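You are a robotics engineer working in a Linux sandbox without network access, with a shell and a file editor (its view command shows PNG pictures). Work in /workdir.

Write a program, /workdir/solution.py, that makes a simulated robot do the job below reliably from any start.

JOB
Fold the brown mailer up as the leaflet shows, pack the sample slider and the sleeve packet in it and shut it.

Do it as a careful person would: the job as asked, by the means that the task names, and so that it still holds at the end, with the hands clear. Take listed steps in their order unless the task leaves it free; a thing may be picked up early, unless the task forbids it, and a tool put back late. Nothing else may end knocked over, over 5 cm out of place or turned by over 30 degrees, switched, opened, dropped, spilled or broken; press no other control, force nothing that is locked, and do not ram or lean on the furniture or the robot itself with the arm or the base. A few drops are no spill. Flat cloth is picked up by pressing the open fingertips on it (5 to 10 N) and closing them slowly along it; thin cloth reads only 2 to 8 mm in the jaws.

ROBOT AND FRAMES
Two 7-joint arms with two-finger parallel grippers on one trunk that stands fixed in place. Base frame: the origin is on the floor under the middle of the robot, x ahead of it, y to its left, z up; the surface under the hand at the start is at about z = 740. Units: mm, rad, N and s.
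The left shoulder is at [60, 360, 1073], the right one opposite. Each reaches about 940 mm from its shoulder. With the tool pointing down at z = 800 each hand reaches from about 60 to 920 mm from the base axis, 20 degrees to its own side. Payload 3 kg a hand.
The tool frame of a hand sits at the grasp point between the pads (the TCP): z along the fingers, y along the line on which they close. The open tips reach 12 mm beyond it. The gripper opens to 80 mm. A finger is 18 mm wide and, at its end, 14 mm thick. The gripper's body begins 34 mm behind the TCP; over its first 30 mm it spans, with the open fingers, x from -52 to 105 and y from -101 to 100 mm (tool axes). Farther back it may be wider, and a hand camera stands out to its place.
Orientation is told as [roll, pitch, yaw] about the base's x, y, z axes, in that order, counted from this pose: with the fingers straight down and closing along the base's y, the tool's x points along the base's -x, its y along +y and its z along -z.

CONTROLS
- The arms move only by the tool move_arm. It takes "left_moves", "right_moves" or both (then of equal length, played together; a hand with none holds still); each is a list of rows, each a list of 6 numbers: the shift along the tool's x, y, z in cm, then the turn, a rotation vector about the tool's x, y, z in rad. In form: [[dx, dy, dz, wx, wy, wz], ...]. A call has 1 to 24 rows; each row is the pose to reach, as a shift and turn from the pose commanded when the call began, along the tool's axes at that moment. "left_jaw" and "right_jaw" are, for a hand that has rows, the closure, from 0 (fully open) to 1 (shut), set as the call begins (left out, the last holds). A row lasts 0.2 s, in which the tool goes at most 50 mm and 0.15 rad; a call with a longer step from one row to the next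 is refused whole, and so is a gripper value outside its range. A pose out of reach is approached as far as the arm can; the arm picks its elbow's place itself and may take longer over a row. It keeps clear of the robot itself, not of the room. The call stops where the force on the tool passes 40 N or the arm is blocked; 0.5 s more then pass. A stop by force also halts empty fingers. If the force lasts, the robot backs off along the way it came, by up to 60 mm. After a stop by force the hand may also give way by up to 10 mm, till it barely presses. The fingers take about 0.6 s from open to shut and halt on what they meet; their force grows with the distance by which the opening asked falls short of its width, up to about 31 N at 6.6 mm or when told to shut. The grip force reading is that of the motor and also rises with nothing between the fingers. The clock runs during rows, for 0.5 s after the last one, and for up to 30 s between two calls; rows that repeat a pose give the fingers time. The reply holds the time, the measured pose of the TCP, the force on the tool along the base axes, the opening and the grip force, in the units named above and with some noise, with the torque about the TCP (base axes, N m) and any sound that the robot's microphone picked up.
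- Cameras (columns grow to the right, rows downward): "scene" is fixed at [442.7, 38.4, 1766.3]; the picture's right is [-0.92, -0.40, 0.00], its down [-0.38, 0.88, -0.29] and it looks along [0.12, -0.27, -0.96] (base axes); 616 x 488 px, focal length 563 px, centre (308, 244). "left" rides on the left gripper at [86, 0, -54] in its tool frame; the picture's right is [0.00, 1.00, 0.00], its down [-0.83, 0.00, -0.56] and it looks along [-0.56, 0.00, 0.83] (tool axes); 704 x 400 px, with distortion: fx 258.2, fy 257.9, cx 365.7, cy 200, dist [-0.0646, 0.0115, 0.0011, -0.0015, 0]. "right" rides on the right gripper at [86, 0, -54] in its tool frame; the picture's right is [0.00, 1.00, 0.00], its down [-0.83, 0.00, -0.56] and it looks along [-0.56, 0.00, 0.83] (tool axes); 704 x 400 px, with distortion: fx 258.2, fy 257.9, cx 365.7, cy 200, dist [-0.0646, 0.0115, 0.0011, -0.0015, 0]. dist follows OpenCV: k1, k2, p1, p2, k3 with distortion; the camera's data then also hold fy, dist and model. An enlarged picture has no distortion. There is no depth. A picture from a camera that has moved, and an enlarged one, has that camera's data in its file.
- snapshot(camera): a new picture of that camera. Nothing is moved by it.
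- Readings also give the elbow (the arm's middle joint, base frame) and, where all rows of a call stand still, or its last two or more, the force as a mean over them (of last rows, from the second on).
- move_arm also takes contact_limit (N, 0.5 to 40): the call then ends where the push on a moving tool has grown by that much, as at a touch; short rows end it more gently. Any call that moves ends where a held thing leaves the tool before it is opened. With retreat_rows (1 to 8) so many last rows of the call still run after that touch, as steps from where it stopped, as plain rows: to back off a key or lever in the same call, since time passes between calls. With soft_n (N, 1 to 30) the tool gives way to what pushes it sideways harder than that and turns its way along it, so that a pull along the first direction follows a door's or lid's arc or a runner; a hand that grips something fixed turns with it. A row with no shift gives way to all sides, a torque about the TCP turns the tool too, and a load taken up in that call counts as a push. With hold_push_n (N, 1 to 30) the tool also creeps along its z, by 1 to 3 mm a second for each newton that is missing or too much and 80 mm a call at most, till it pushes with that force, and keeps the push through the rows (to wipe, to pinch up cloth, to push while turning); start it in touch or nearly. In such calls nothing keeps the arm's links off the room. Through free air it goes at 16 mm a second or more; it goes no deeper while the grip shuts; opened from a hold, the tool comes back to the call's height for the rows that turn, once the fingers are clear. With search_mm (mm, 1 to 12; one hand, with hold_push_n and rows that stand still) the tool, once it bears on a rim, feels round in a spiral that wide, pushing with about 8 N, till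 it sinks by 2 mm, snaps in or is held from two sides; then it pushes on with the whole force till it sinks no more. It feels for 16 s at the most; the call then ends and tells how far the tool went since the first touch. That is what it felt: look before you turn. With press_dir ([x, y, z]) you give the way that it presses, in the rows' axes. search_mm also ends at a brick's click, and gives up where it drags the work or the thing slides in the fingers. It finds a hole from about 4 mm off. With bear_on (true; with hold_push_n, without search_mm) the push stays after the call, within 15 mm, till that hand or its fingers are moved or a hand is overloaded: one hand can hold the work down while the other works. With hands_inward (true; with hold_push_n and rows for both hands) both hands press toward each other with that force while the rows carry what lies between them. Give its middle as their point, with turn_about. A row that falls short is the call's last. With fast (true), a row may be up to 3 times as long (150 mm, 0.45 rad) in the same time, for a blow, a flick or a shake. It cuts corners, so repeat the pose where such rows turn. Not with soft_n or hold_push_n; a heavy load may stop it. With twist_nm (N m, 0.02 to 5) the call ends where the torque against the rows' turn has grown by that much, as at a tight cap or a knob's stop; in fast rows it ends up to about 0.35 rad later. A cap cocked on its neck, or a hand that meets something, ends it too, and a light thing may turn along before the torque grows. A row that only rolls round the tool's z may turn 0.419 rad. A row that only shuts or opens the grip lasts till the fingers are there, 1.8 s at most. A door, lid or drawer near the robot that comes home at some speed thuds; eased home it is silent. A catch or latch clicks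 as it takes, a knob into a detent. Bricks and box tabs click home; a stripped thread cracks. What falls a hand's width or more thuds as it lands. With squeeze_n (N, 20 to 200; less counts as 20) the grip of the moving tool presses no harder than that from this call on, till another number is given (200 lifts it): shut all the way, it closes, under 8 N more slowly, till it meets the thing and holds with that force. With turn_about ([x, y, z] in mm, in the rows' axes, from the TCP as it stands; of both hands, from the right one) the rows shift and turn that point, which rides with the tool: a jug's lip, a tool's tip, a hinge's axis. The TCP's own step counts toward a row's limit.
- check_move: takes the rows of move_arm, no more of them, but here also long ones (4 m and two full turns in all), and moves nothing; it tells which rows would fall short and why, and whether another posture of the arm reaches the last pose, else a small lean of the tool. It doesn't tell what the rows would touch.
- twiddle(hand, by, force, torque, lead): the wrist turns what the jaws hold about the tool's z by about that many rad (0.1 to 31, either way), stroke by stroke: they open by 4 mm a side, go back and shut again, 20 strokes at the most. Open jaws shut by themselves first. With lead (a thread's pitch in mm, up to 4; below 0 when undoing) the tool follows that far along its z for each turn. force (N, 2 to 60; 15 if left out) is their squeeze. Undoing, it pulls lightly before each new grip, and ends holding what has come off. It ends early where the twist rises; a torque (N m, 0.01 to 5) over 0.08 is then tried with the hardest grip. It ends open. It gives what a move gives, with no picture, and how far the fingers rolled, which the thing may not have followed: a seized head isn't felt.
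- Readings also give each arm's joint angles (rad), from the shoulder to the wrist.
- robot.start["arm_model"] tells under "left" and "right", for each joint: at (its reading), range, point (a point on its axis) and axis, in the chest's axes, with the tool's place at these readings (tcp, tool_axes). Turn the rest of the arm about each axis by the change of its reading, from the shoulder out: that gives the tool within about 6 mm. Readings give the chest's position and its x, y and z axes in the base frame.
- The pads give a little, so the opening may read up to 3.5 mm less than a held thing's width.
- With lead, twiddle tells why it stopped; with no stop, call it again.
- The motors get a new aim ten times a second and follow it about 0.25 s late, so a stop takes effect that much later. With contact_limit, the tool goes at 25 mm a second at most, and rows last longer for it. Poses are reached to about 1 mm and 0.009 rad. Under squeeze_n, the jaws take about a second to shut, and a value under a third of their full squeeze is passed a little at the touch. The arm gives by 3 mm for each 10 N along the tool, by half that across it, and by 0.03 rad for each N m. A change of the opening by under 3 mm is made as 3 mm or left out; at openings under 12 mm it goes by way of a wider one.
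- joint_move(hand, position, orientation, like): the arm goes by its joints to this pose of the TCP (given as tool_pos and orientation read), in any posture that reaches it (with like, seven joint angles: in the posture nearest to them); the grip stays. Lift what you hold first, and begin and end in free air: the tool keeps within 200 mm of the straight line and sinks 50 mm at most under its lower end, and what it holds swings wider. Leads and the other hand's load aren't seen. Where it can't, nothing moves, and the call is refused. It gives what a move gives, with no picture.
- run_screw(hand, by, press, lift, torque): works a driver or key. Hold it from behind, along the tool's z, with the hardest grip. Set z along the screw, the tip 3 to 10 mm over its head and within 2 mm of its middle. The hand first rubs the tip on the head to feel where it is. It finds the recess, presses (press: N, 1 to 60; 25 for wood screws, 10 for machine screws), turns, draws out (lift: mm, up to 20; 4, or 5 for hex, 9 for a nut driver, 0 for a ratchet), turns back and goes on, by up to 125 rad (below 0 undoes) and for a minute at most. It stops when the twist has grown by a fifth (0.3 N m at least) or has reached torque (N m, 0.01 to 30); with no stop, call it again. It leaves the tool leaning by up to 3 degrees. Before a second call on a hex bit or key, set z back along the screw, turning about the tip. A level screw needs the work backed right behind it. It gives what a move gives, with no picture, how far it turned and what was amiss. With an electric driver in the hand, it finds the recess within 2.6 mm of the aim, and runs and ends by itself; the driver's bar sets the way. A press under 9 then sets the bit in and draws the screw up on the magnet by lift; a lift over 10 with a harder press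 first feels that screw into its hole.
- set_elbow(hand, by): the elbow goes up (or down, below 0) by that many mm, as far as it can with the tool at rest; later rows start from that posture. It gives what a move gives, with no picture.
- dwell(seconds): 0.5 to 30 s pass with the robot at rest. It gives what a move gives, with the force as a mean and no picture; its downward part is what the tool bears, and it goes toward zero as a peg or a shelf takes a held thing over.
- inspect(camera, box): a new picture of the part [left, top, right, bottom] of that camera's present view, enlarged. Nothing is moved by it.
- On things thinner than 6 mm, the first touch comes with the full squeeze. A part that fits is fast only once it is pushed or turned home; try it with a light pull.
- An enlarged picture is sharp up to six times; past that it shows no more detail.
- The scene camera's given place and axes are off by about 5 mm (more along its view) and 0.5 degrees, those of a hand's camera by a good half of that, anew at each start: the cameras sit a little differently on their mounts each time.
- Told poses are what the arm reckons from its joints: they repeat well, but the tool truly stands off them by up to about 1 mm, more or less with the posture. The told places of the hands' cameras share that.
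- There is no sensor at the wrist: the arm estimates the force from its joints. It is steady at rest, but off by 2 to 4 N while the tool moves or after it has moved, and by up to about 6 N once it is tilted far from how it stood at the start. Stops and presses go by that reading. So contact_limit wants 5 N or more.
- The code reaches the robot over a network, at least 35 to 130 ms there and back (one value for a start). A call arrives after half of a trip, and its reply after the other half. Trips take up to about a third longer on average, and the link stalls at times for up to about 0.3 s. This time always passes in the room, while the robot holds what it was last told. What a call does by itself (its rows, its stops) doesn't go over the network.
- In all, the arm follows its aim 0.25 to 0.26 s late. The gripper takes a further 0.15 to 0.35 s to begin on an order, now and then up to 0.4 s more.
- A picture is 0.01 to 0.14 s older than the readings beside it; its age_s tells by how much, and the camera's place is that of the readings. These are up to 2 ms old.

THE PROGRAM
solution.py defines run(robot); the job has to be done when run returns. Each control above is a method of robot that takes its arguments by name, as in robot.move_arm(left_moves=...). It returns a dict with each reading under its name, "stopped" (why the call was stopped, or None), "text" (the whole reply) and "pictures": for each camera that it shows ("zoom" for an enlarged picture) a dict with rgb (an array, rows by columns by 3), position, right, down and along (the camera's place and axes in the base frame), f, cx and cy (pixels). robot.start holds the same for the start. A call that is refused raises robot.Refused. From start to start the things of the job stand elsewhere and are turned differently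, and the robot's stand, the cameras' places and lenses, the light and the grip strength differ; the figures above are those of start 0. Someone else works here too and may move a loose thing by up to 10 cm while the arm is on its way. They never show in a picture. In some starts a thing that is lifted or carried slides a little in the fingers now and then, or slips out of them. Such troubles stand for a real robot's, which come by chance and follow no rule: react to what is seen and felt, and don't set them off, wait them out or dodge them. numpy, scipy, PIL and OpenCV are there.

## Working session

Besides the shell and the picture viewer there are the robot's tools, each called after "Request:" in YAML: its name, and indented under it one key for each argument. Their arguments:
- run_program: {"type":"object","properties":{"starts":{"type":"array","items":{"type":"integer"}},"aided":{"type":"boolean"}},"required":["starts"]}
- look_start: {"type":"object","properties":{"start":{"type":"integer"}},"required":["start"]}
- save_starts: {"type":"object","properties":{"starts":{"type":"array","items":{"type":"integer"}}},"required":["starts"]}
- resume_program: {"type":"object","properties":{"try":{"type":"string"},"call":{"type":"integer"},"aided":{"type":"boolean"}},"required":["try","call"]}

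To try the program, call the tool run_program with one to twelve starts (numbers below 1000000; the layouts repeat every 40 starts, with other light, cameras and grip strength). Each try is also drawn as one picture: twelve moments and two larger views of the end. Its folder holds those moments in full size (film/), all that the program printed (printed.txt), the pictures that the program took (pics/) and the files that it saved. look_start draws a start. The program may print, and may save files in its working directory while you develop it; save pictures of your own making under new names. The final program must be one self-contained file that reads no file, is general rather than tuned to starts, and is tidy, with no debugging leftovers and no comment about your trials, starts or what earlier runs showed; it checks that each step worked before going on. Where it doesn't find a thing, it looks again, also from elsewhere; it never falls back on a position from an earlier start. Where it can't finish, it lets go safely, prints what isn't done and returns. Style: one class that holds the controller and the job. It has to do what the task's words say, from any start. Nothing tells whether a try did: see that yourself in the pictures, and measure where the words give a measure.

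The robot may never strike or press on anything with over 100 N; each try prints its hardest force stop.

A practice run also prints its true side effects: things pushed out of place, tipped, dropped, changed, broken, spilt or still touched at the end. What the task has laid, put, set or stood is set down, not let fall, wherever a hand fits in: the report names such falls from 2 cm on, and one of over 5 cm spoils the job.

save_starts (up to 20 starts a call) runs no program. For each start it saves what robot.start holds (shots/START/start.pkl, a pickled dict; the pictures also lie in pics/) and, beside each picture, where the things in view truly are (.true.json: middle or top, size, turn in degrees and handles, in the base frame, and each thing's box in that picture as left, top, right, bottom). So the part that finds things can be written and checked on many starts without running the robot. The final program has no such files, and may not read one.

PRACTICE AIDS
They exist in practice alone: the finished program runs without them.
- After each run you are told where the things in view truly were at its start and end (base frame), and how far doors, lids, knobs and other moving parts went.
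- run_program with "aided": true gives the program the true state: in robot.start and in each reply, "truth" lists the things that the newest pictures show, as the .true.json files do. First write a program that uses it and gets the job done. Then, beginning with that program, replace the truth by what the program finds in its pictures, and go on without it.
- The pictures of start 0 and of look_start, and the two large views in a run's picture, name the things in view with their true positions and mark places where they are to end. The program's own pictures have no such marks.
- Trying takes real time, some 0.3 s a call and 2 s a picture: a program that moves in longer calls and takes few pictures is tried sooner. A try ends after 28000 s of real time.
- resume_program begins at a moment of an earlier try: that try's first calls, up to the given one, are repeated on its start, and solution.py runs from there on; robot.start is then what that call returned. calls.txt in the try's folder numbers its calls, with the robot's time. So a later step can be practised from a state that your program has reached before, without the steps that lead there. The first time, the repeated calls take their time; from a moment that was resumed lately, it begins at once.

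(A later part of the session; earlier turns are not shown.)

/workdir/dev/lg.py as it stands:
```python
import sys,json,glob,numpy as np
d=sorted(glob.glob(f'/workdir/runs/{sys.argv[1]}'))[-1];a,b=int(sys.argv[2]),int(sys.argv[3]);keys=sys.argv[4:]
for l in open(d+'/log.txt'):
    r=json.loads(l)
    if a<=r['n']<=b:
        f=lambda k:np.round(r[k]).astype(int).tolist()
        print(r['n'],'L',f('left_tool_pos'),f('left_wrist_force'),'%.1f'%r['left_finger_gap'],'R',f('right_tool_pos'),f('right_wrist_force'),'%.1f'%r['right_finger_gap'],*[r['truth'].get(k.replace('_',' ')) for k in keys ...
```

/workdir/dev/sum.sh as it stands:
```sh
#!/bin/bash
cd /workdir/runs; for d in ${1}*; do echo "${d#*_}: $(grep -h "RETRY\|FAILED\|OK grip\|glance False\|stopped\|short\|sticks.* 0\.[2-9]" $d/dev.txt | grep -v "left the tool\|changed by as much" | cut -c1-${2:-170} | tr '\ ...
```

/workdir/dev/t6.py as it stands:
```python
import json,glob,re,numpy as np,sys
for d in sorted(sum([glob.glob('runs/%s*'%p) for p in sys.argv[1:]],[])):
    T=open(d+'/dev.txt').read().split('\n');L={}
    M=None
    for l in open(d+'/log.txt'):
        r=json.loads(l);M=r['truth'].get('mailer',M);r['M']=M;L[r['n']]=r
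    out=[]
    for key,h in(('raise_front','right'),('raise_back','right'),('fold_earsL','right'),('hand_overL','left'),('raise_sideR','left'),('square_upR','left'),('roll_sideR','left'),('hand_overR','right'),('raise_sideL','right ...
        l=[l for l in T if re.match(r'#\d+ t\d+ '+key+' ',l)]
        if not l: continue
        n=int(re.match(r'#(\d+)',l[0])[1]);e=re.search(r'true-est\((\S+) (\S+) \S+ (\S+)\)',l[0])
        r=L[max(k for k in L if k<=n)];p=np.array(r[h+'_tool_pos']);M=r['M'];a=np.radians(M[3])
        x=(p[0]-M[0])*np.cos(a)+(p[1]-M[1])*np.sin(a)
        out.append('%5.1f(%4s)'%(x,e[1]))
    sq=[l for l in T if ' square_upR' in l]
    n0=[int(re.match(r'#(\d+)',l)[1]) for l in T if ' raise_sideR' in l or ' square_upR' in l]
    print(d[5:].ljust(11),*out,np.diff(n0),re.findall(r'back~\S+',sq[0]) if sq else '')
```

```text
truly, at the start (base frame, mm): brown mailer middle [496.0, 14.0, 741.0], turned 90.0 degrees; sample slider middle [631.0, 370.0, 749.0], turned -123.0 degrees; brown mailer inside top [492.0, 14.0, 743.0], turned 90.0 degrees; sleeve packet middle [675.0, -159.0, 749.0], turned -146.0 degrees; brown mailer left wall top middle [496.0, -146.0, 741.0], turned to 0.0 degrees (shut 90.0, open 0.0); brown mailer left inner wall middle [496.0, -180.0, 741.0], turned to 0.0 degrees (shut 90.0, open 0.0); brown mailer left outer wall middle [496.0, -111.0, 741.0], turned to -0.0 degrees (shut 90.0, open 0.0); brown mailer left front ear middle [580.0, -100.0, 741.0], turned to -0.0 degrees (shut 90.0, open 0.0); brown mailer left back ear middle [412.0, -100.0, 741.0], turned to 0.0 degrees (shut 90.0, open 0.0); brown mailer front wall middle [581.0, 14.0, 741.0], turned to 0.0 degrees (shut 90.0, open 0.0); brown mailer back wall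 middle [410.0, 14.0, 741.0], turned to -0.0 degrees (shut 90.0, open 0.0); brown mailer right inner wall middle [496.0, 208.0, 741.0], turned to 0.0 degrees (shut 90.0, open 0.0); brown mailer left lid wing middle [326.0, -91.0, 741.0], turned to 0.0 degrees (shut 90.0, open 0.0); brown mailer right wall top middle [496.0, 174.0, 741.0], turned to 0.0 degrees (shut 90.0, open 0.0); brown mailer right outer wall middle [496.0, 139.0, 741.0], turned to -0.0 degrees (shut 90.0, open 0.0); brown mailer right back ear middle [412.0, 128.0, 741.0], turned to -0.0 degrees (shut 90.0, open 0.0)
truly, at the end (base frame, mm): brown mailer right wall top middle [401.0, 2.0, 805.0], turned to 88.9 degrees (shut 90.0, open 0.0); brown mailer lid middle [491.0, 2.0, 802.0], turned to 91.5 degrees (shut 90.0, open 0.0); brown mailer front wall middle [491.0, 57.0, 773.0], turned to 89.6 degrees (shut 90.0, open 0.0); brown mailer tuck flap middle [491.0, 54.0, 772.0], turned to 88.1 degrees (shut 90.0, open 0.0); brown mailer back wall middle [491.0, -51.0, 773.0], turned to 90.8 degrees (shut 90.0, open 0.0); brown mailer right lid wing middle [409.0, 1.0, 779.0], turned to 90.4 degrees (shut 90.0, open 0.0); brown mailer right outer wall middle [398.0, 2.0, 773.0], turned to 89.6 degrees (shut 90.0, open 0.0); brown mailer left wall top middle [581.0, 3.0, 805.0], turned to 88.9 degrees (shut 90.0, open 0.0); brown mailer left inner wall middle [577.0, 3.0, 774.0], turned to 90.5 degrees (shut 90.0, open 0.0); brown mailer left outer wall middle [585.0, 3.0, 773.0], turned to 89.6 degrees (shut 90.0, open 0.0)
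truly, parts that move: brown mailer left wall top turns from 90 (shut) to 0 (open) degrees: 0 at the start, 0 to 99.1 on the way, 88.9 at the end; brown mailer left inner wall turns from 90 (shut) to 0 (open) degrees: 0 at the start, 0 to 108.4 on the way, 90.5 at the end; brown mailer left outer wall turns from 90 (shut) to 0 (open) degrees: -0 at the start, -0.1 to 90.4 on the way, 89.6 at the end; brown mailer left front ear turns from 90 (shut) to 0 (open) degrees: -0 at the start, -1 to 157.4 on the way, 89.5 at the end; brown mailer left back ear turns from 90 (shut) to 0 (open) degrees: 0 at the start, -0.1 to 161.2 on the way, 89.5 at the end; brown mailer front wall turns from 90 (shut) to 0 (open) degrees: 0 at the start, -4.1 to 99.7 on the way, 89.6 at the end; brown mailer back wall turns from 90 (shut) to 0 (open) degrees: -0 at the start, -0 to 137.6 on the way, 90.8 at the end; brown mailer right inner wall turns from 90 (shut) to 0 (open) degrees: 0 at the start, 0 to 110.3 on the way, 90.5 at the end
OK

start 47: the program ran to its end; ended at 843 s after 420 calls; force stops 0; side effects: none; picture: runs/081_start47/film.png
truly, at the start (base frame, mm): brown mailer middle [405.0, 11.0, 741.0], turned -106.0 degrees; sample slider middle [623.0, 379.0, 749.0], turned -40.0 degrees; brown mailer inside top [409.0, 9.0, 743.0], turned -106.0 degrees; sleeve packet middle [427.0, -248.0, 749.0], turned 38.0 degrees; brown mailer left inner wall middle [457.0, 197.0, 741.0], turned to 0.0 degrees (shut 90.0, open 0.0); brown mailer right lid wing middle [540.0, -136.0, 741.0], turned to 0.0 degrees (shut 90.0, open 0.0); brown mailer left wall top middle [448.0, 165.0, 741.0], turned to 0.0 degrees (shut 90.0, open 0.0); brown mailer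 left back ear middle [516.0, 97.0, 741.0], turned to 0.0 degrees (shut 90.0, open 0.0); brown mailer left outer wall middle [438.0, 131.0, 741.0], turned to -0.0 degrees (shut 90.0, open 0.0); brown mailer tuck flap middle [645.0, -57.0, 741.0], turned to -0.0 degrees (shut 90.0, open 0.0); brown mailer left lid wing middle [596.0, 66.0, 741.0], turned to 0.0 degrees (shut 90.0, open 0.0); brown mailer right back ear middle [455.0, -122.0, 741.0], turned to 0.0 degrees (shut 90.0, open 0.0); brown mailer lid middle [568.0, -35.0, 741.0], turned to -0.0 degrees (shut 90.0, open 0.0); brown mailer left front ear middle [354.0, 143.0, 741.0], turned to -0.0 degrees (shut 90.0, open 0.0); brown mailer back wall middle [487.0, -12.0, 741.0], turned to -0.0 degrees (shut 90.0, open 0.0); leaflet middle [851.0, 47.0, 873.0], turned -88.0 degrees
truly, at the end (base frame, mm): brown mailer right wall top middle [398.0, 3.0, 805.0], turned to 87.5 degrees (shut 90.0, open 0.0); brown mailer lid middle [489.0, 3.0, 803.0], turned to 90.9 degrees (shut 90.0, open 0.0); brown mailer front wall middle [489.0, 58.0, 773.0], turned to 89.5 degrees (shut 90.0, open 0.0); brown mailer tuck flap middle [489.0, 54.0, 773.0], turned to 88.7 degrees (shut 90.0, open 0.0); brown mailer back wall middle [489.0, -50.0, 773.0], turned to 90.9 degrees (shut 90.0, open 0.0); brown mailer right lid wing middle [407.0, 2.0, 780.0], turned to 90.8 degrees (shut 90.0, open 0.0); brown mailer right inner wall middle [402.0, 3.0, 774.0], turned to 91.8 degrees (shut 90.0, open 0.0); brown mailer right outer wall middle [395.0, 3.0, 773.0], turned to 89.6 degrees (shut 90.0, open 0.0); brown mailer left wall top middle [579.0, 3.0, 805.0], turned to 88.7 degrees (shut 90.0, open 0.0); brown mailer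 left inner wall middle [575.0, 3.0, 774.0], turned to 90.6 degrees (shut 90.0, open 0.0); brown mailer left outer wall middle [582.0, 3.0, 773.0], turned to 89.6 degrees (shut 90.0, open 0.0)
truly, parts that move: brown mailer left inner wall turns from 90 (shut) to 0 (open) degrees: 0 at the start, 0 to 111 on the way, 90.6 at the end; brown mailer right lid wing turns from 90 (shut) to 0 (open) degrees: 0 at the start, -1.3 to 158.9 on the way, 90.8 at the end; brown mailer left wall top turns from 90 (shut) to 0 (open) degrees: 0 at the start, 0 to 99.2 on the way, 88.7 at the end; brown mailer left back ear turns from 90 (shut) to 0 (open) degrees: 0 at the start, 0 to 160.3 on the way, 89.5 at the end; brown mailer left outer wall turns from 90 (shut) to 0 (open) degrees: -0 at the start, -0 to 90.4 on the way, 89.6 at the end; brown mailer tuck flap turns from 90 (shut) to 0 (open) degrees: -0 at the start, -0 to 108.1 on the way, 88.7 at the end; brown mailer left lid wing turns from 90 (shut) to 0 (open) degrees: 0 at the start, -0.2 to 158.1 on the way, 90.4 at the end; brown mailer right back ear turns from 90 (shut) to 0 (open) degrees: 0 at the start, -0.2 to 159.2 on the way, 89.5 at the end
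OK

start 49: the program ran to its end; ended at 836 s after 432 calls; force stops 0; side effects: none; picture: runs/081_start49/film.png
truly, at the start (base frame, mm): brown mailer middle [523.0, -105.0, 741.0], turned -83.0 degrees; sample slider middle [735.0, 147.0, 749.0], turned -121.0 degrees; brown mailer inside top [527.0, -104.0, 743.0], turned -83.0 degrees; sleeve packet middle [730.0, -462.0, 749.0], turned 44.0 degrees; brown mailer right inner wall middle [549.0, -297.0, 741.0], turned to 0.0 degrees (shut 90.0, open 0.0); brown mailer right wall top middle [544.0, -263.0, 741.0], turned to 0.0 degrees (shut 90.0, open 0.0); brown mailer left inner wall middle [498.0, 88.0, 741.0], turned to 0.0 degrees (shut 90.0, open 0.0); brown mailer right outer wall middle [540.0, -229.0, 741.0], turned to -0.0 degrees (shut 90.0, open 0.0); brown mailer left back ear middle [592.0, 19.0, 741.0], turned to 0.0 degrees (shut 90.0, open 0.0); brown mailer left wall top middle [502.0, 54.0, 741.0], turned to 0.0 degrees (shut 90.0, open 0.0); brown mailer right front ear middle [455.0, -229.0, 741.0], turned to -0.0 degrees (shut 90.0, open 0.0); brown mailer left outer wall middle [507.0, 19.0, 741.0], turned to -0.0 degrees (shut 90.0, open 0.0); brown mailer left lid wing middle [678.0, 21.0, 741.0], turned to 0.0 degrees (shut 90.0, open 0.0); brown mailer right back ear middle [621.0, -207.0, 741.0], turned to 0.0 degrees (shut 90.0, open 0.0); brown mailer front wall middle [439.0, -116.0, 741.0], turned to 0.0 degrees (shut 90.0, open 0.0); brown mailer left front ear middle [425.0, -3.0, 741.0], turned to -0.0 degrees (shut 90.0, open 0.0)
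truly, at the end (base frame, mm): brown mailer right wall top middle [399.0, 5.0, 805.0], turned to 88.8 degrees (shut 90.0, open 0.0); brown mailer lid middle [489.0, 4.0, 803.0], turned to 90.6 degrees (shut 90.0, open 0.0); brown mailer front wall middle [489.0, 59.0, 773.0], turned to 89.4 degrees (shut 90.0, open 0.0); brown mailer tuck flap middle [489.0, 56.0, 774.0], turned to 89.0 degrees (shut 90.0, open 0.0); brown mailer back wall middle [489.0, -49.0, 773.0], turned to 90.9 degrees (shut 90.0, open 0.0); brown mailer right lid wing middle [408.0, 4.0, 780.0], turned to 91.6 degrees (shut 90.0, open 0.0); brown mailer right outer wall middle [395.0, 5.0, 773.0], turned to 89.6 degrees (shut 90.0, open 0.0); brown mailer left wall top middle [579.0, 4.0, 805.0], turned to 88.6 degrees (shut 90.0, open 0.0); brown mailer left inner wall middle [575.0, 4.0, 774.0], turned to 90.8 degrees (shut 90.0, open 0.0); brown mailer left outer wall middle [582.0, 4.0, 773.0], turned to 89.6 degrees (shut 90.0, open 0.0)
truly, parts that move: brown mailer right inner wall turns from 90 (shut) to 0 (open) degrees: 0 at the start, 0 to 109.4 on the way, 90.5 at the end; brown mailer right wall top turns from 90 (shut) to 0 (open) degrees: 0 at the start, 0 to 98.8 on the way, 88.8 at the end; brown mailer left inner wall turns from 90 (shut) to 0 (open) degrees: 0 at the start, 0 to 106.5 on the way, 90.8 at the end; brown mailer right outer wall turns from 90 (shut) to 0 (open) degrees: -0 at the start, -2.4 to 90.4 on the way, 89.6 at the end; brown mailer left back ear turns from 90 (shut) to 0 (open) degrees: 0 at the start, -0.1 to 160.1 on the way, 89.5 at the end; brown mailer left wall top turns from 90 (shut) to 0 (open) degrees: 0 at the start, 0 to 99.3 on the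 way, 88.6 at the end; brown mailer right front ear turns from 90 (shut) to 0 (open) degrees: -0 at the start, -0 to 156.2 on the way, 89.5 at the end; brown mailer left outer wall turns from 90 (shut) to 0 (open) degrees: -0 at the start, -0 to 90.4 on the way, 89.6 at the end
OK

start 50: the program ran to its end; ended at 894 s after 469 calls; force stops 0; side effects: none; picture: runs/081_start50/film.png
truly, at the start (base frame, mm): brown mailer middle [578.0, -39.0, 741.0], turned 147.0 degrees; sample slider middle [610.0, 168.0, 749.0], turned -96.0 degrees; brown mailer inside top [575.0, -42.0, 743.0], turned 147.0 degrees; sleeve packet middle [494.0, -410.0, 749.0], turned 8.0 degrees; brown mailer left lid wing middle [572.0, -238.0, 741.0], turned to 0.0 degrees (shut 90.0, open 0.0); brown mailer tuck flap middle [440.0, -247.0, 741.0], turned to -0.0 degrees (shut 90.0, open 0.0); brown mailer front wall middle [625.0, 32.0, 741.0], turned to 0.0 degrees (shut 90.0, open 0.0); brown mailer lid middle [484.0, -180.0, 741.0], turned to -0.0 degrees (shut 90.0, open 0.0); brown mailer left back ear middle [626.0, -172.0, 741.0], turned to 0.0 degrees (shut 90.0, open 0.0); brown mailer right front ear middle [529.0, 94.0, 741.0], turned to -0.0 degrees (shut 90.0, open 0.0); brown mailer left front ear middle [719.0, -31.0, 741.0], turned to -0.0 degrees (shut 90.0, open 0.0); brown mailer back wall middle [530.0, -110.0, 741.0], turned to -0.0 degrees (shut 90.0, open 0.0); brown mailer right outer wall middle [473.0, 30.0, 741.0], turned to -0.0 degrees (shut 90.0, open 0.0); brown mailer left wall top middle [711.0, -127.0, 741.0], turned to 0.0 degrees (shut 90.0, open 0.0); brown mailer left inner wall middle [740.0, -146.0, 741.0], turned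 to 0.0 degrees (shut 90.0, open 0.0); leaflet middle [946.0, -9.0, 873.0], turned -85.0 degrees
truly, at the end (base frame, mm): brown mailer right wall top middle [398.0, 4.0, 805.0], turned to 88.3 degrees (shut 90.0, open 0.0); brown mailer lid middle [488.0, 3.0, 802.0], turned to 91.4 degrees (shut 90.0, open 0.0); brown mailer front wall middle [488.0, 58.0, 773.0], turned to 89.5 degrees (shut 90.0, open 0.0); brown mailer tuck flap middle [488.0, 55.0, 772.0], turned to 88.2 degrees (shut 90.0, open 0.0); brown mailer back wall middle [488.0, -50.0, 773.0], turned to 90.9 degrees (shut 90.0, open 0.0); brown mailer right lid wing middle [406.0, 2.0, 779.0], turned to 90.9 degrees (shut 90.0, open 0.0); brown mailer right outer wall middle [395.0, 4.0, 773.0], turned to 89.6 degrees (shut 90.0, open 0.0); brown mailer left wall top middle [578.0, 3.0, 805.0], turned to 88.9 degrees (shut 90.0, open 0.0); brown mailer left inner wall middle [574.0, 3.0, 774.0], turned to 90.4 degrees (shut 90.0, open 0.0); brown mailer left outer wall middle [582.0, 3.0, 773.0], turned to 89.6 degrees (shut 90.0, open 0.0)
truly, parts that move: brown mailer left lid wing turns from 90 (shut) to 0 (open) degrees: 0 at the start, -0.1 to 158.6 on the way, 89 at the end; brown mailer tuck flap turns from 90 (shut) to 0 (open) degrees: -0 at the start, -0 to 108.9 on the way, 88.2 at the end; brown mailer front wall turns from 90 (shut) to 0 (open) degrees: 0 at the start, -3.7 to 97.3 on the way, 89.5 at the end; brown mailer lid turns from 90 (shut) to 0 (open) degrees: -0 at the start, -4.2 to 91.4 on the way, 91.4 at the end; brown mailer left back ear turns from 90 (shut) to 0 (open) degrees: 0 at the start, 0 to 158.9 on the way, 89.5 at the end; brown mailer right front ear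 turns from 90 (shut) to 0 (open) degrees: -0 at the start, -0 to 155.6 on the way, 89.5 at the end; brown mailer left front ear turns from 90 (shut) to 0 (open) degrees: -0 at the start, -0.8 to 159.8 on the way, 89.5 at the end; brown mailer back wall turns from 90 (shut) to 0 (open) degrees: -0 at the start, -0 to 137.5 on the way, 90.9 at the end
OK

start 51: the program ran to its end; ended at 837 s after 435 calls; force stops 0; side effects: none; picture: runs/081_start51/film.png
truly, at the start (base frame, mm): brown mailer middle [532.0, -90.0, 741.0], turned -38.0 degrees; sample slider middle [454.0, 284.0, 749.0], turned -158.0 degrees; brown mailer inside top [534.0, -87.0, 743.0], turned -38.0 degrees; sleeve packet middle [708.0, -349.0, 749.0], turned 111.0 degrees; brown mailer left lid wing middle [552.0, 109.0, 741.0], turned to 0.0 degrees (shut 90.0, open 0.0); brown mailer left back ear middle [493.0, 46.0, 741.0], turned to 0.0 degrees (shut 90.0, open 0.0); brown mailer left inner wall middle [378.0, 28.0, 741.0], turned to 0.0 degrees (shut 90.0, open 0.0); brown mailer right front ear middle [570.0, -226.0, 741.0], turned to -0.0 degrees (shut 90.0, open 0.0); brown mailer left wall top middle [405.0, 8.0, 741.0], turned to 0.0 degrees (shut 90.0, open 0.0); brown mailer left outer wall middle [433.0, -14.0, 741.0], turned to -0.0 degrees (shut 90.0, open 0.0); brown mailer lid middle [635.0, 44.0, 741.0], turned to -0.0 degrees (shut 90.0, open 0.0); brown mailer right inner wall middle [685.0, -208.0, 741.0], turned to 0.0 degrees (shut 90.0, open 0.0); brown mailer right wall top middle [658.0, -187.0, 741.0], turned to 0.0 degrees (shut 90.0, open 0.0); brown mailer tuck flap middle [684.0, 108.0, 741.0], turned to -0.0 degrees (shut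 90.0, open 0.0); brown mailer right outer wall middle [631.0, -166.0, 741.0], turned to -0.0 degrees (shut 90.0, open 0.0); brown mailer back wall middle [584.0, -22.0, 741.0], turned to -0.0 degrees (shut 90.0, open 0.0)
truly, at the end (base frame, mm): brown mailer right wall top middle [399.0, 4.0, 805.0], turned to 88.5 degrees (shut 90.0, open 0.0); brown mailer lid middle [489.0, 4.0, 802.0], turned to 91.3 degrees (shut 90.0, open 0.0); brown mailer front wall middle [489.0, 59.0, 773.0], turned to 89.4 degrees (shut 90.0, open 0.0); brown mailer tuck flap middle [489.0, 56.0, 772.0], turned to 88.3 degrees (shut 90.0, open 0.0); brown mailer back wall middle [490.0, -49.0, 773.0], turned to 91.0 degrees (shut 90.0, open 0.0); brown mailer right lid wing middle [408.0, 3.0, 779.0], turned to 90.9 degrees (shut 90.0, open 0.0); brown mailer right outer wall middle [396.0, 4.0, 773.0], turned to 89.6 degrees (shut 90.0, open 0.0); brown mailer left wall top middle [580.0, 4.0, 805.0], turned to 88.8 degrees (shut 90.0, open 0.0); brown mailer left inner wall middle [576.0, 4.0, 774.0], turned to 90.5 degrees (shut 90.0, open 0.0); brown mailer left outer wall middle [583.0, 5.0, 773.0], turned to 89.6 degrees (shut 90.0, open 0.0)
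truly, parts that move: brown mailer left lid wing turns from 90 (shut) to 0 (open) degrees: 0 at the start, -0.4 to 157.5 on the way, 90 at the end; brown mailer left back ear turns from 90 (shut) to 0 (open) degrees: 0 at the start, 0 to 159.5 on the way, 89.5 at the end; brown mailer left inner wall turns from 90 (shut) to 0 (open) degrees: 0 at the start, 0 to 106.9 on the way, 90.5 at the end; brown mailer right front ear turns from 90 (shut) to 0 (open) degrees: -0 at the start, -0 to 157.2 on the way, 89.5 at the end; brown mailer left wall top turns from 90 (shut) to 0 (open) degrees: 0 at the start, 0 to 99 on the way, 88.8 at the end; brown mailer left outer wall turns from 90 (shut) to 0 (open) degrees: -0 at the start, -0 to 90.4 on the way, 89.6 at the end; brown mailer lid turns from 90 (shut) to 0 (open) degrees: -0 at the start, -4.6 to 91.3 on the way, 91.3 at the end; brown mailer right inner wall turns from 90 (shut) to 0 (open) degrees: 0 at the start, 0 to 109.6 on the way, 90.9 at the end
OK

start 53: the program ran to its end; ended at 834 s after 417 calls; force stops 0; side effects: sample box front is still touched; sample box left back ear is still touched; picture: runs/081_start53/film.png
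truly, at the start (base frame, mm): brown mailer middle [470.0, -22.0, 741.0], turned -70.0 degrees; sample slider middle [583.0, 310.0, 749.0], turned -105.0 degrees; brown mailer inside top [473.0, -21.0, 743.0], turned -70.0 degrees; sleeve packet middle [414.0, -359.0, 749.0], turned 96.0 degrees; brown mailer right inner wall middle [535.0, -205.0, 741.0], turned to 0.0 degrees (shut 90.0, open 0.0); brown mailer right front ear middle [428.0, -158.0, 741.0], turned to -0.0 degrees (shut 90.0, open 0.0); brown mailer right wall top middle [523.0, -173.0, 741.0], turned to 0.0 degrees (shut 90.0, open 0.0); brown mailer left lid wing middle [594.0, 134.0, 741.0], turned to 0.0 degrees (shut 90.0, open 0.0); brown mailer right outer wall middle [512.0, -140.0, 741.0], turned to -0.0 degrees (shut 90.0, open 0.0); brown mailer left back ear middle [511.0, 113.0, 741.0], turned to 0.0 degrees (shut 90.0, open 0.0); brown mailer left wall top middle [416.0, 128.0, 741.0], turned to 0.0 degrees (shut 90.0, open 0.0); brown mailer left outer wall middle [428.0, 96.0, 741.0], turned to -0.0 degrees (shut 90.0, open 0.0); brown mailer left inner wall middle [405.0, 161.0, 741.0], turned to 0.0 degrees (shut 90.0, open 0.0); brown mailer lid middle [629.0, 35.0, 741.0], turned to -0.0 degrees (shut 90.0, open 0.0); brown mailer right back ear middle [587.0, -101.0, 741.0], turned to 0.0 degrees (shut 90.0, open 0.0); brown mailer back wall middle [550.0, 6.0, 741.0], turned to -0.0 degrees (shut 90.0, open 0.0)
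truly, at the end (base frame, mm): brown mailer middle [427.0, -2.0, 741.0], turned -89.0 degrees; sample slider middle [583.0, 310.0, 749.0], turned -105.0 degrees; brown mailer inside top [431.0, -2.0, 743.0], turned -89.0 degrees; sleeve packet middle [413.0, -424.0, 749.0], turned 96.0 degrees; brown mailer left front ear middle [394.0, 94.0, 771.0], turned to 73.2 degrees (shut 90.0, open 0.0); brown mailer front wall middle [373.0, -4.0, 773.0], turned to 91.5 degrees (shut 90.0, open 0.0); brown mailer left outer wall middle [424.0, 123.0, 742.0], turned to 0.4 degrees (shut 90.0, open 0.0); brown mailer left back ear middle [458.0, 88.0, 774.0], turned to 90.8 degrees (shut 90.0, open 0.0); brown mailer left wall top middle [423.0, 157.0, 742.0], turned to -0.0 degrees (shut 90.0, open 0.0); brown mailer left inner wall middle [422.0, 192.0, 742.0], turned to -0.1 degrees (shut 90.0, open 0.0); brown mailer back wall middle [483.0, -1.0, 773.0], turned to 84.6 degrees (shut 90.0, open 0.0); brown mailer left lid wing middle [490.0, 104.0, 856.0], turned to -0.4 degrees (shut 90.0, open 0.0); brown mailer lid middle [493.0, -1.0, 856.0], turned to -1.4 degrees (shut 90.0, open 0.0); brown mailer right front ear middle [399.0, -94.0, 771.0], turned to 88.4 degrees (shut 90.0, open 0.0); brown mailer right back ear middle [462.0, -91.0, 774.0], turned to 91.6 degrees (shut 90.0, open 0.0); brown mailer right outer wall middle [429.0, -127.0, 742.0], turned to 0.2 degrees (shut 90.0, open 0.0)
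truly, parts that move: brown mailer right inner wall turns from 90 (shut) to 0 (open) degrees: 0 at the start, -0.8 to 0 on the way, -0.3 at the end; brown mailer right front ear turns from 90 (shut) to 0 (open) degrees: -0 at the start, -0 to 156.3 on the way, 88.4 at the end; brown mailer right wall top turns from 90 (shut) to 0 (open) degrees: 0 at the start, -1 to 0 on the way, -0.2 at the end; brown mailer left lid wing turns from 90 (shut) to 0 (open) degrees: 0 at the start, -0.5 to 0.2 on the way, -0.4 at the end; brown mailer right outer wall turns from 90 (shut) to 0 (open) degrees: -0 at the start, -3.2 to 1 on the way, 0.2 at the end; brown mailer left back ear turns from 90 (shut) to 0 (open) degrees: 0 at the start, -0.7 to 159.3 on the way, 90.8 at the end; brown mailer left wall top turns from 90 (shut) to 0 (open) degrees: 0 at the start, 0 to 0.1 on the way, -0 at the end; brown mailer left outer wall turns from 90 (shut) to 0 (open) degrees: -0 at the start, -0 to 2.6 on the way, 0.4 at the end
Trying again: the back wall does not stay upright.
Trying again: the back wall does not stay upright.
Trying again: the back wall does not stay upright.
Trying again: the back wall does not stay upright.
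FAILED Setback('the back wall does not stay upright') at roll_side:1032 > square_up:1024
```

```bash
cd /workdir && dev/sum.sh 081 200
```

```text
start40: #434 t864 OK grip 32.0 edge 390.0| clicks@#202 #260  tuck=88 lid=91 back=91 S[-35, 2, 11, -90] P[34, 3, 11, -90]
start41: #322 t613 RETRY Setback('the packet slipped out of the fingers') at pack:739 > carry:730 true-est(-0.1 0.1 z1 -0.1) |#470 t902 OK grip 36.7 edge 337.0| clicks@#213 #268  tuck=89 lid=91 back=91 S[-40, 2, 11, 89] P[34, 4, 11, -88]
start42: #430 t838 OK grip 44.8 edge 342.0| clicks@#202 #256  lid=91 back=91 tuck=88 S[-36, 2, 11, -90] P[33, 2, 11, -90]
start43: #423 t848 OK grip 31.7 edge 340.0| clicks@#194 #251  lid=91 tuck=88 S[-34, 1, 11, -90] P[35, 2, 11, -89]
start44: #14 t27   ! left hand out of reach, approached as far as the arm can: row 15 (row 15: the arm is stretched; short by 18.0 mm and 0.0 rad)|#18 t31   ! left hand out of reach, approached as far as the arm can: row 3 (row 3: the arm is stretched; short by 4.0 mm and 0.105 rad)|#416 t811 OK grip 27.8 edge 441.0| clicks@#185 #243  back=91 lid=91 tuck=88 S[-34, 3, 11, -90] P[35, 2, 11, -90]
start45: #428 t825 OK grip 24.8 edge 291.0| clicks@#196 #255  back=91 lid=91 tuck=89 S[-34, 1, 11, -90] P[35, 1, 11, -90]
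start46: #52 t93   ! stopped in row 4 (left hand): the force on the tool passed its limit at 40 N (the readings are from after the stop); the commanded pose is now the measured one|#469 t885 OK grip 35.9 edge 342.0| clicks@#238 #296  back=91 lid=92 tuck=88 S[-34, 2, 11, -90] P[34, 0, 11, -89]
start47: #420 t843 OK grip 26.8 edge 289.0| clicks@#193 #247  tuck=89 lid=91 back=91 S[-34, 1, 11, -90] P[35, 1, 11, -90]
start49: #432 t836 OK grip 41.7 edge 392.0| clicks@#203 #260  back=91 lid=91 tuck=89 S[-36, 2, 11, -90] P[34, 0, 11, -90]
start50: #468 t894 OK grip 32.7 edge 395.0| clicks@#234 #292  tuck=88 lid=91 back=91 S[-36, 2, 11, -90] P[34, 2, 11, -90]
start51: #435 t837 OK grip 23.8 edge 339.0| clicks@#199 #257  lid=91 tuck=88 back=91 S[-35, 3, 11, -90] P[33, 2, 11, -90]
start53: #213 t432 RETRY Setback('the back wall does not stay upright') at roll_side:1032 > square_up:1024 true-est(1.9 -0.6 z2 -0.2) back=83 Rwing=2 front=91|#264 t531 RETRY Setback('the back wall does not stay upright') at roll_side:1032 > square_up:1024 true-est(1.4 0.8 z2 -0.3) |#315 t630 RETRY Setback('the back wall does not stay upright') at roll_side:1032 > square_up:1024 true-est(1.5 0.5 z2 -0.3) |#366 t731 RETRY Setback('the back wall does not stay upright') at roll_side:1032 > square_up:1024 true-est(1.1 0.1 z2 -0.3) |#417 t834 RETRY Setback('the back wall does not stay upright') at roll_side:1032 > square_up:1024 true-est(0.2 0.8 z2 -0.4) back=85|#417 t834 FAILED Setback('the back wall does not stay upright') at roll_side:1032 > square_up:1024 grip 38 true-est(0.2 0.8 z2 -0.4) | clicks@ 
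```

```bash
cd /workdir && cut -c1-160 runs/081_start53/dev.txt | head -12; python dev/lg.py 081_start53 148 200 mailer front back right_back_ear left_back_ear left_front_ear right_front_ear| cut -c1-190
```

```text
#20 t35 calibrate  true-est(-4.7 1.3 z1 0.8) 
#27 t55     closer 0.88 0.2
#30 t61 pick_up packet true-est(0.2 0.9 z1 0.4) 
#50 t91 herd 0 true-est(-37.4 -39.3 z2 -18.6) 
#79 t142 raise_front front~0(-0) sh1.00 true-est(2.1 0.7 z2 -0.0) front=89
#99 t187 raise_back back~68(69) sh0.75 true-est(0.1 0.3 z2 0.1) back=69
#108 t212     sticks left front ear 0.05
#119 t242 fold_earsL Lbe~91(90) sh0.75 true-est(0.1 0.3 z2 0.1) Lbe=90 back=68 Lfe=91
#143 t288     sticks right front ear 0.00
#154 t318 fold_earsR Rbe~91(92) Lfe~91(78) sh0.74 true-est(0.5 0.2 z2 -0.3) Rfe=89 Rbe=92 back=71 Lfe=78 front=84
#168 t341 raise_sideR Router~1(0) Lfe~91(73) sh0.75 true-est(0.8 0.3 z2 -0.4) Lfe=73
#213 t432 RETRY Setback('the back wall does not stay upright') at roll_side:1032 > square_up:1024 true-est(1.9 -0.6 z2 -0.2) back=83 Rwing=2 front=91
148 L [367, 74, 771] [-1, 1, 13] 2.7 R [464, -100, 772] [0, -1, 3] 80.0 [426.0, -2.0, 742.0, -89.0] 84.3 71.7 161.1 90.2 78.0 88.9
149 L [367, 74, 771] [0, 1, 11] 2.7 R [464, -100, 772] [0, -1, 3] 80.0 [426.0, -2.0, 742.0, -89.0] 84.3 71.0 160.7 90.2 78.0 88.9
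150 L [367, 74, 771] [-1, 1, 12] 2.7 R [446, -237, 838] [2, 1, 2] 80.0 [426.0, -2.0, 742.0, -89.0] 84.3 70.7 92.2 90.2 78.0 None
151 L [367, 74, 771] [0, 1, 12] 2.7 R [430, -292, 960] [1, 0, 1] 80.0 [425.0, -2.0, 742.0, -89.0] 84.2 70.7 92.2 90.2 78.0 88.9
152 L [367, 74, 771] [0, 0, 12] 2.7 R [349, -180, 1090] [1, 1, 1] 80.0 [425.0, -2.0, 742.0, -89.0] 84.2 70.7 92.2 90.2 78.0 88.9
153 L [367, 74, 771] [0, 0, 11] 2.7 R [349, -180, 1090] [2, 0, 1] 80.0 [425.0, -2.0, 742.0, -89.0] 84.2 70.7 92.2 90.2 78.0 88.9
155 L [367, 74, 771] [-2, 0, 10] 2.7 R [430, -292, 960] [0, 1, 2] 80.0 [425.0, -2.0, 742.0, -89.0] 84.2 70.7 92.2 90.2 78.0 88.9
156 L [367, 74, 771] [-1, 0, 11] 2.7 R [430, -291, 960] [1, 1, 0] 80.0 [425.0, -2.0, 742.0, -89.0] 84.2 70.7 92.2 90.2 78.0 88.9
157 L [367, 74, 771] [-1, 0, 10] 2.7 R [430, -239, 855] [1, 0, 1] 80.0 [425.0, -2.0, 742.0, -89.0] 84.2 70.7 None 90.2 78.0 88.9
158 L [368, 79, 773] [0, 2, 4] 2.7 R [430, -239, 855] [1, 0, 1] 80.0 [426.0, 2.0, 746.0, -88.0] 84.6 70.6 None 90.1 67.4 88.8
159 L [368, 80, 773] [-1, 1, 2] 2.7 R [428, -184, 791] [1, 0, 0] 80.0 [426.0, 3.0, 745.0, -88.0] 84.6 70.7 92.0 90.1 67.5 88.8
160 L [368, 74, 773] [-2, 3, 4] 2.7 R [429, -184, 791] [0, 0, 0] 80.0 [427.0, -2.0, 741.0, -88.0] 84.4 None 92.0 90.0 72.7 88.8
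161 L [368, 74, 773] [-3, 5, 10] 2.7 R [428, -184, 791] [0, 0, 0] 80.0 [427.0, -2.0, 741.0, -88.0] 84.5 None 92.0 90.0 72.8 88.8
162 L [368, 74, 773] [-2, 6, 10] 2.7 R [426, -64, 886] [2, 0, 0] 80.0 [427.0, -2.0, 741.0, -88.0] 84.4 70.8 92.0 90.0 72.8 88.8
163 L [368, 74, 773] [-2, 5, 10] 2.7 R [426, -65, 886] [2, 0, 0] 80.0 [427.0, -2.0, 741.0, -88.0] 84.4 70.8 92.0 90.0 72.8 88.8
164 L [368, 74, 773] [-5, 2, 12] 2.7 R [429, -219, 905] [1, 2, 1] 80.0 [426.0, -2.0, 742.0, -89.0] 84.3 70.8 None 90.0 72.8 88.8
165 L [368, 74, 773] [-3, 3, 10] 2.7 R [429, -292, 960] [1, 1, -1] 80.0 [426.0, -2.0, 741.0, -89.0] 84.3 70.8 92.0 90.0 72.8 88.8
166 L [368, 74, 773] [-2, 3, 11] 2.7 R [348, -180, 1090] [0, -1, 0] 80.0 [426.0, -2.0, 741.0, -89.0] 84.2 70.8 92.0 90.0 72.8 88.8
167 L [368, 74, 773] [-3, 3, 12] 2.7 R [349, -180, 1090] [0, -1, 0] 80.0 [426.0, -2.0, 741.0, -89.0] 84.2 70.8 92.0 90.0 72.8 88.8
169 L [368, 74, 773] [-2, 2, 9] 2.7 R [349, -180, 1090] [0, -1, 0] 80.0 [426.0, -2.0, 742.0, -89.0] 84.2 70.8 92.0 90.0 72.8 88.8
170 L [368, 74, 773] [-3, 3, 12] 2.7 R [430, -292, 960] [0, 0, 2] 80.0 [426.0, -2.0, 742.0, -89.0] 84.2 70.8 92.0 90.0 72.8 88.8
171 L [368, 74, 773] [-3, 2, 12] 2.7 R [430, -291, 960] [1, 2, 2] 80.0 [426.0, -3.0, 742.0, -89.0] 84.3 70.8 92.0 90.0 72.8 88.8
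172 L [368, 74, 773] [-2, 1, 10] 2.7 R [520, -196, 878] [2, 2, 2] 80.0 [426.0, -3.0, 742.0, -89.0] 84.3 70.8 92.0 90.0 72.8 88.8
173 L [368, 74, 773] [-2, 2, 11] 2.7 R [436, -121, 878] [3, 2, 1] 80.0 [426.0, -3.0, 742.0, -89.0] 84.3 92.5 92.0 90.0 72.8 88.8
174 L [372, 74, 773] [-3, 0, 12] 2.7 R [436, -121, 878] [4, 2, 1] 80.0 [426.0, -3.0, 742.0, -89.0] 91.7 92.1 92.0 90.0 72.8 88.8
175 L [372, 74, 773] [-2, -1, 11] 2.7 R [505, -197, 877] [2, 4, 2] 80.0 [426.0, -3.0, 742.0, -89.0] 91.7 83.7 92.0 90.1 72.8 None
176 L [372, 74, 773] [-3, 1, 11] 2.7 R [430, -291, 960] [2, 2, 1] 80.0 [426.0, -3.0, 742.0, -89.0] 91.7 83.6 92.0 90.0 72.8 88.8
177 L [372, 74, 773] [-4, 1, 12] 2.7 R [349, -180, 1090] [2, 0, 0] 80.0 [426.0, -3.0, 742.0, -89.0] 91.7 83.6 92.0 90.1 72.8 88.8
178 L [372, 74, 773] [-2, 1, 9] 2.7 R [349, -180, 1090] [1, 0, 0] 80.0 [426.0, -3.0, 742.0, -89.0] 91.7 83.6 92.0 90.0 72.8 88.8
180 L [368, 74, 773] [1, 1, 12] 2.7 R [349, -180, 1090] [1, 0, 1] 80.0 [427.0, -2.0, 742.0, -89.0] 84.3 79.2 92.0 90.0 72.8 88.8
181 L [368, 74, 773] [0, 1, 12] 2.7 R [430, -292, 960] [1, -1, 2] 80.0 [426.0, -2.0, 742.0, -89.0] 84.1 79.2 92.0 90.0 72.8 88.8
182 L [368, 74, 773] [1, 1, 12] 2.7 R [430, -292, 960] [1, 2, 0] 80.0 [426.0, -2.0, 742.0, -89.0] 84.1 79.2 92.0 90.0 72.8 88.8
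183 L [368, 74, 773] [0, 1, 11] 2.7 R [519, -198, 877] [0, 1, 1] 80.0 [426.0, -2.0, 742.0, -89.0] 84.2 79.2 92.0 90.0 72.8 None
184 L [368, 74, 773] [0, 1, 11] 2.7 R [430, -122, 877] [3, 0, 2] 80.0 [426.0, -3.0, 742.0, -89.0] 84.6 92.5 92.0 90.0 72.8 88.8
185 L [372, 74, 773] [-2, 0, 11] 2.7 R [430, -121, 877] [3, 1, 3] 80.0 [425.0, -3.0, 742.0, -89.0] 91.3 91.9 92.0 90.0 72.8 88.8
186 L [372, 74, 773] [-1, 2, 10] 2.7 R [504, -198, 878] [1, 3, 3] 80.0 [426.0, -3.0, 742.0, -89.0] 91.6 83.2 92.0 90.4 72.8 None
187 L [372, 74, 773] [-2, 1, 11] 2.7 R [429, -291, 960] [2, 2, 4] 80.0 [426.0, -3.0, 742.0, -89.0] 91.6 83.2 92.0 90.4 72.8 88.8
188 L [372, 74, 773] [-1, 0, 10] 2.7 R [349, -180, 1090] [1, 0, 0] 80.0 [426.0, -3.0, 742.0, -89.0] 91.7 83.1 92.0 90.4 72.8 88.8
189 L [372, 74, 773] [-2, 1, 11] 2.7 R [350, -180, 1090] [1, 0, 0] 80.0 [426.0, -3.0, 742.0, -89.0] 91.7 83.1 92.0 90.4 72.8 88.8
191 L [368, 74, 773] [1, 1, 10] 2.7 R [350, -180, 1090] [1, 0, 0] 80.0 [427.0, -2.0, 742.0, -89.0] 84.3 79.2 92.0 90.3 72.8 88.8
192 L [368, 74, 773] [-1, 2, 13] 2.7 R [430, -292, 960] [0, 2, 1] 80.0 [427.0, -3.0, 741.0, -89.0] 84.2 79.1 92.0 90.3 72.8 88.8
193 L [368, 74, 773] [0, 0, 11] 2.7 R [430, -292, 960] [0, 2, 2] 80.0 [426.0, -3.0, 742.0, -89.0] 84.2 79.1 92.0 90.3 72.8 88.8
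194 L [368, 74, 773] [0, 1, 10] 2.7 R [519, -197, 877] [2, 2, 1] 80.0 [426.0, -3.0, 742.0, -89.0] 84.3 79.1 92.0 90.3 72.8 None
195 L [368, 74, 773] [0, 1, 10] 2.7 R [426, -122, 878] [3, 1, 2] 80.0 [426.0, -3.0, 742.0, -89.0] 85.1 92.5 92.0 90.3 72.8 88.8
196 L [371, 74, 773] [-3, 1, 13] 2.7 R [426, -122, 878] [4, 0, 1] 80.0 [424.0, -4.0, 742.0, -90.0] 91.2 91.8 92.0 90.3 72.8 88.8
197 L [371, 74, 773] [-4, 2, 16] 2.7 R [426, -122, 878] [4, 0, 1] 80.0 [424.0, -4.0, 742.0, -90.0] 91.3 91.8 92.0 90.3 72.8 88.8
198 L [372, 74, 773] [-2, 2, 13] 2.7 R [504, -198, 877] [1, 2, 2] 80.0 [426.0, -3.0, 741.0, -89.0] 91.7 83.7 92.0 90.7 72.8 None
199 L [372, 74, 773] [0, 2, 13] 2.7 R [430, -291, 960] [1, 1, 2] 80.0 [426.0, -3.0, 742.0, -89.0] 91.6 83.4 92.0 90.6 72.8 88.8
200 L [372, 74, 773] [-1, 1, 14] 2.7 R [349, -180, 1089] [1, 1, 1] 80.0 [426.0, -3.0, 742.0, -89.0] 91.6 83.4 92.0 90.7 72.8 88.8
```

```bash
cd /workdir && cut -c1-120 runs/081_start46/dev.txt | head -14; python dev/lg.py 081_start46 42 56 mailer | cut -c1-190; python dev/t6.py 081 | tail -14
```

```text
#20 t36 calibrate  true-est(1.6 1.2 z1 -0.1) 
#27 t53     closer 0.72 1.6
#30 t59 pick_up packet true-est(-0.5 0.6 z1 0.0) 
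#52 t93   ! stopped in row 4 (left hand): the force on the tool passed its limit at 40 N (the readings are from after th
#53 t95 herd 0 true-est(-76.7 -2.0 z2 -73.1) 
#70 t120 herd 0 true-est(-28.3 8.9 z2 -27.1) 
#92 t151 herd 0 true-est(-63.5 50.5 z2 -78.6) 
#121 t202 raise_front front~1(-0) sh1.00 true-est(1.9 0.8 z2 0.1) front=89
#142 t247 raise_back back~68(69) sh0.69 true-est(-0.9 0.1 z2 0.3) back=69
#151 t271     sticks left front ear 0.08
#162 t300 fold_earsL Lbe~91(92) sh0.70 true-est(-0.7 -0.4 z2 0.2) Lfe=90 Lbe=92
#186 t346     sticks right front ear 0.00
#197 t376 fold_earsR Rbe~91(93) sh0.77 true-est(1.5 -1.6 z2 0.1) front=84 Rbe=93 Rfe=88
#211 t400 raise_sideR Router~46(47) sh0.78 true-est(1.4 -1.9 z2 0.0) Router=47
42 L [420, 179, 753] [1, 0, 0] 0.0 R [573, -150, 754] [-1, 0, 0] 0.0 [496.0, 14.0, 741.0, 90.0]
43 L [420, 179, 753] [1, 0, 0] 0.0 R [573, -150, 753] [-1, 0, 1] 0.0 [496.0, 14.0, 741.0, 90.0]
44 L [431, 168, 754] [-1, -1, 0] 0.0 R [562, -139, 753] [1, 0, 0] 0.0 [496.0, 14.0, 741.0, 90.0]
45 L [462, 166, 754] [-1, 0, 0] 0.0 R [547, -162, 754] [0, 1, -1] 0.0 [504.0, 3.0, 742.0, 81.0]
46 L [493, 159, 754] [0, -1, 1] 0.0 R [527, -180, 753] [1, 0, 0] 0.0 [510.0, -9.0, 742.0, 72.0]
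47 L [523, 149, 753] [-1, 0, -1] 0.0 R [506, -193, 754] [1, 0, -1] 0.0 [515.0, -21.0, 741.0, 63.0]
48 L [553, 135, 754] [0, 0, 0] 0.0 R [482, -201, 753] [0, 1, -1] 0.0 [518.0, -32.0, 741.0, 54.0]
49 L [580, 118, 753] [1, 2, 0] 0.0 R [458, -204, 754] [0, 0, 0] 0.0 [520.0, -42.0, 741.0, 45.0]
50 L [600, 99, 754] [1, 1, 1] 0.0 R [431, -200, 754] [0, -1, -1] 0.0 [518.0, -50.0, 742.0, 36.0]
51 L [613, 78, 754] [0, 0, 2] 0.0 R [402, -190, 754] [0, -1, -1] 0.0 [510.0, -55.0, 742.0, 27.0]
52 L [622, 57, 753] [-2, 0, 2] 0.0 R [375, -174, 754] [0, 0, 0] 0.0 [500.0, -58.0, 742.0, 18.0]
53 L [623, 56, 853] [0, 0, -2] 0.0 R [375, -176, 853] [0, 0, -1] 0.0 [499.0, -62.0, 742.0, 17.0]
54 L [421, 220, 1241] [1, -1, 1] 80.0 R [420, -221, 1240] [-1, 1, -1] 79.6 [499.0, -62.0, 742.0, 17.0]
081_start40  68.7( 1.6)  68.9(-1.1)  68.2(-0.7) -75.7( 0.9) -76.1( 1.2)  69.0(-1.7) [] 
081_start41  67.8( 1.7)  68.6(-0.9)  68.9(-0.9) -75.5( 0.4) -75.8( 1.0)  69.6(-1.4) [] 
081_start42  68.5( 1.9)  68.9( 0.6)  69.0( 0.3) -76.3( 0.2) -76.7( 0.3)  70.0(-0.1) [] 
081_start43  68.8( 0.8)  68.6(-0.1)  68.3(-0.2) -76.2( 0.6) -76.7( 1.5)  70.3(-1.2) [] 
081_start44  66.9( 3.1)  66.7(-0.2)  67.7(-1.0) -75.8(-0.2) -75.6( 0.1)  70.3(-0.9) [] 
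081_start45  68.7( 1.5)  69.3(-0.8)  69.0(-0.7) -76.1(-0.3) -75.8(-0.5)  69.5(-1.1) [] 
081_start46  67.8( 1.9)  68.5(-0.9)  68.5(-0.7) -75.5( 1.4) -75.4( 1.9)  69.9(-1.7) [] 
081_start47  68.7( 1.2)  69.7(-0.5)  69.8(-0.6) -75.9( 0.8) -75.6( 1.3)  68.6(-0.7) [] 
081_start49  66.5( 3.3)  66.1( 0.3)  66.1( 0.1) -75.8( 0.8) -76.9( 1.8)  68.5(-1.0) [] 
081_start50  67.7( 2.2)  68.0( 0.4)  68.2(-0.2) -77.1( 2.0) -76.8( 2.5)  67.1( 0.3) [] 
081_start51  67.3( 2.7)  68.5( 0.2)  68.7(-0.7) -76.2( 1.3) -76.4( 1.1)  69.3( 0.2) [] 
081_start53  67.9( 2.1)  68.4( 0.1)  68.4( 0.1) -76.8( 0.8) [] 
```

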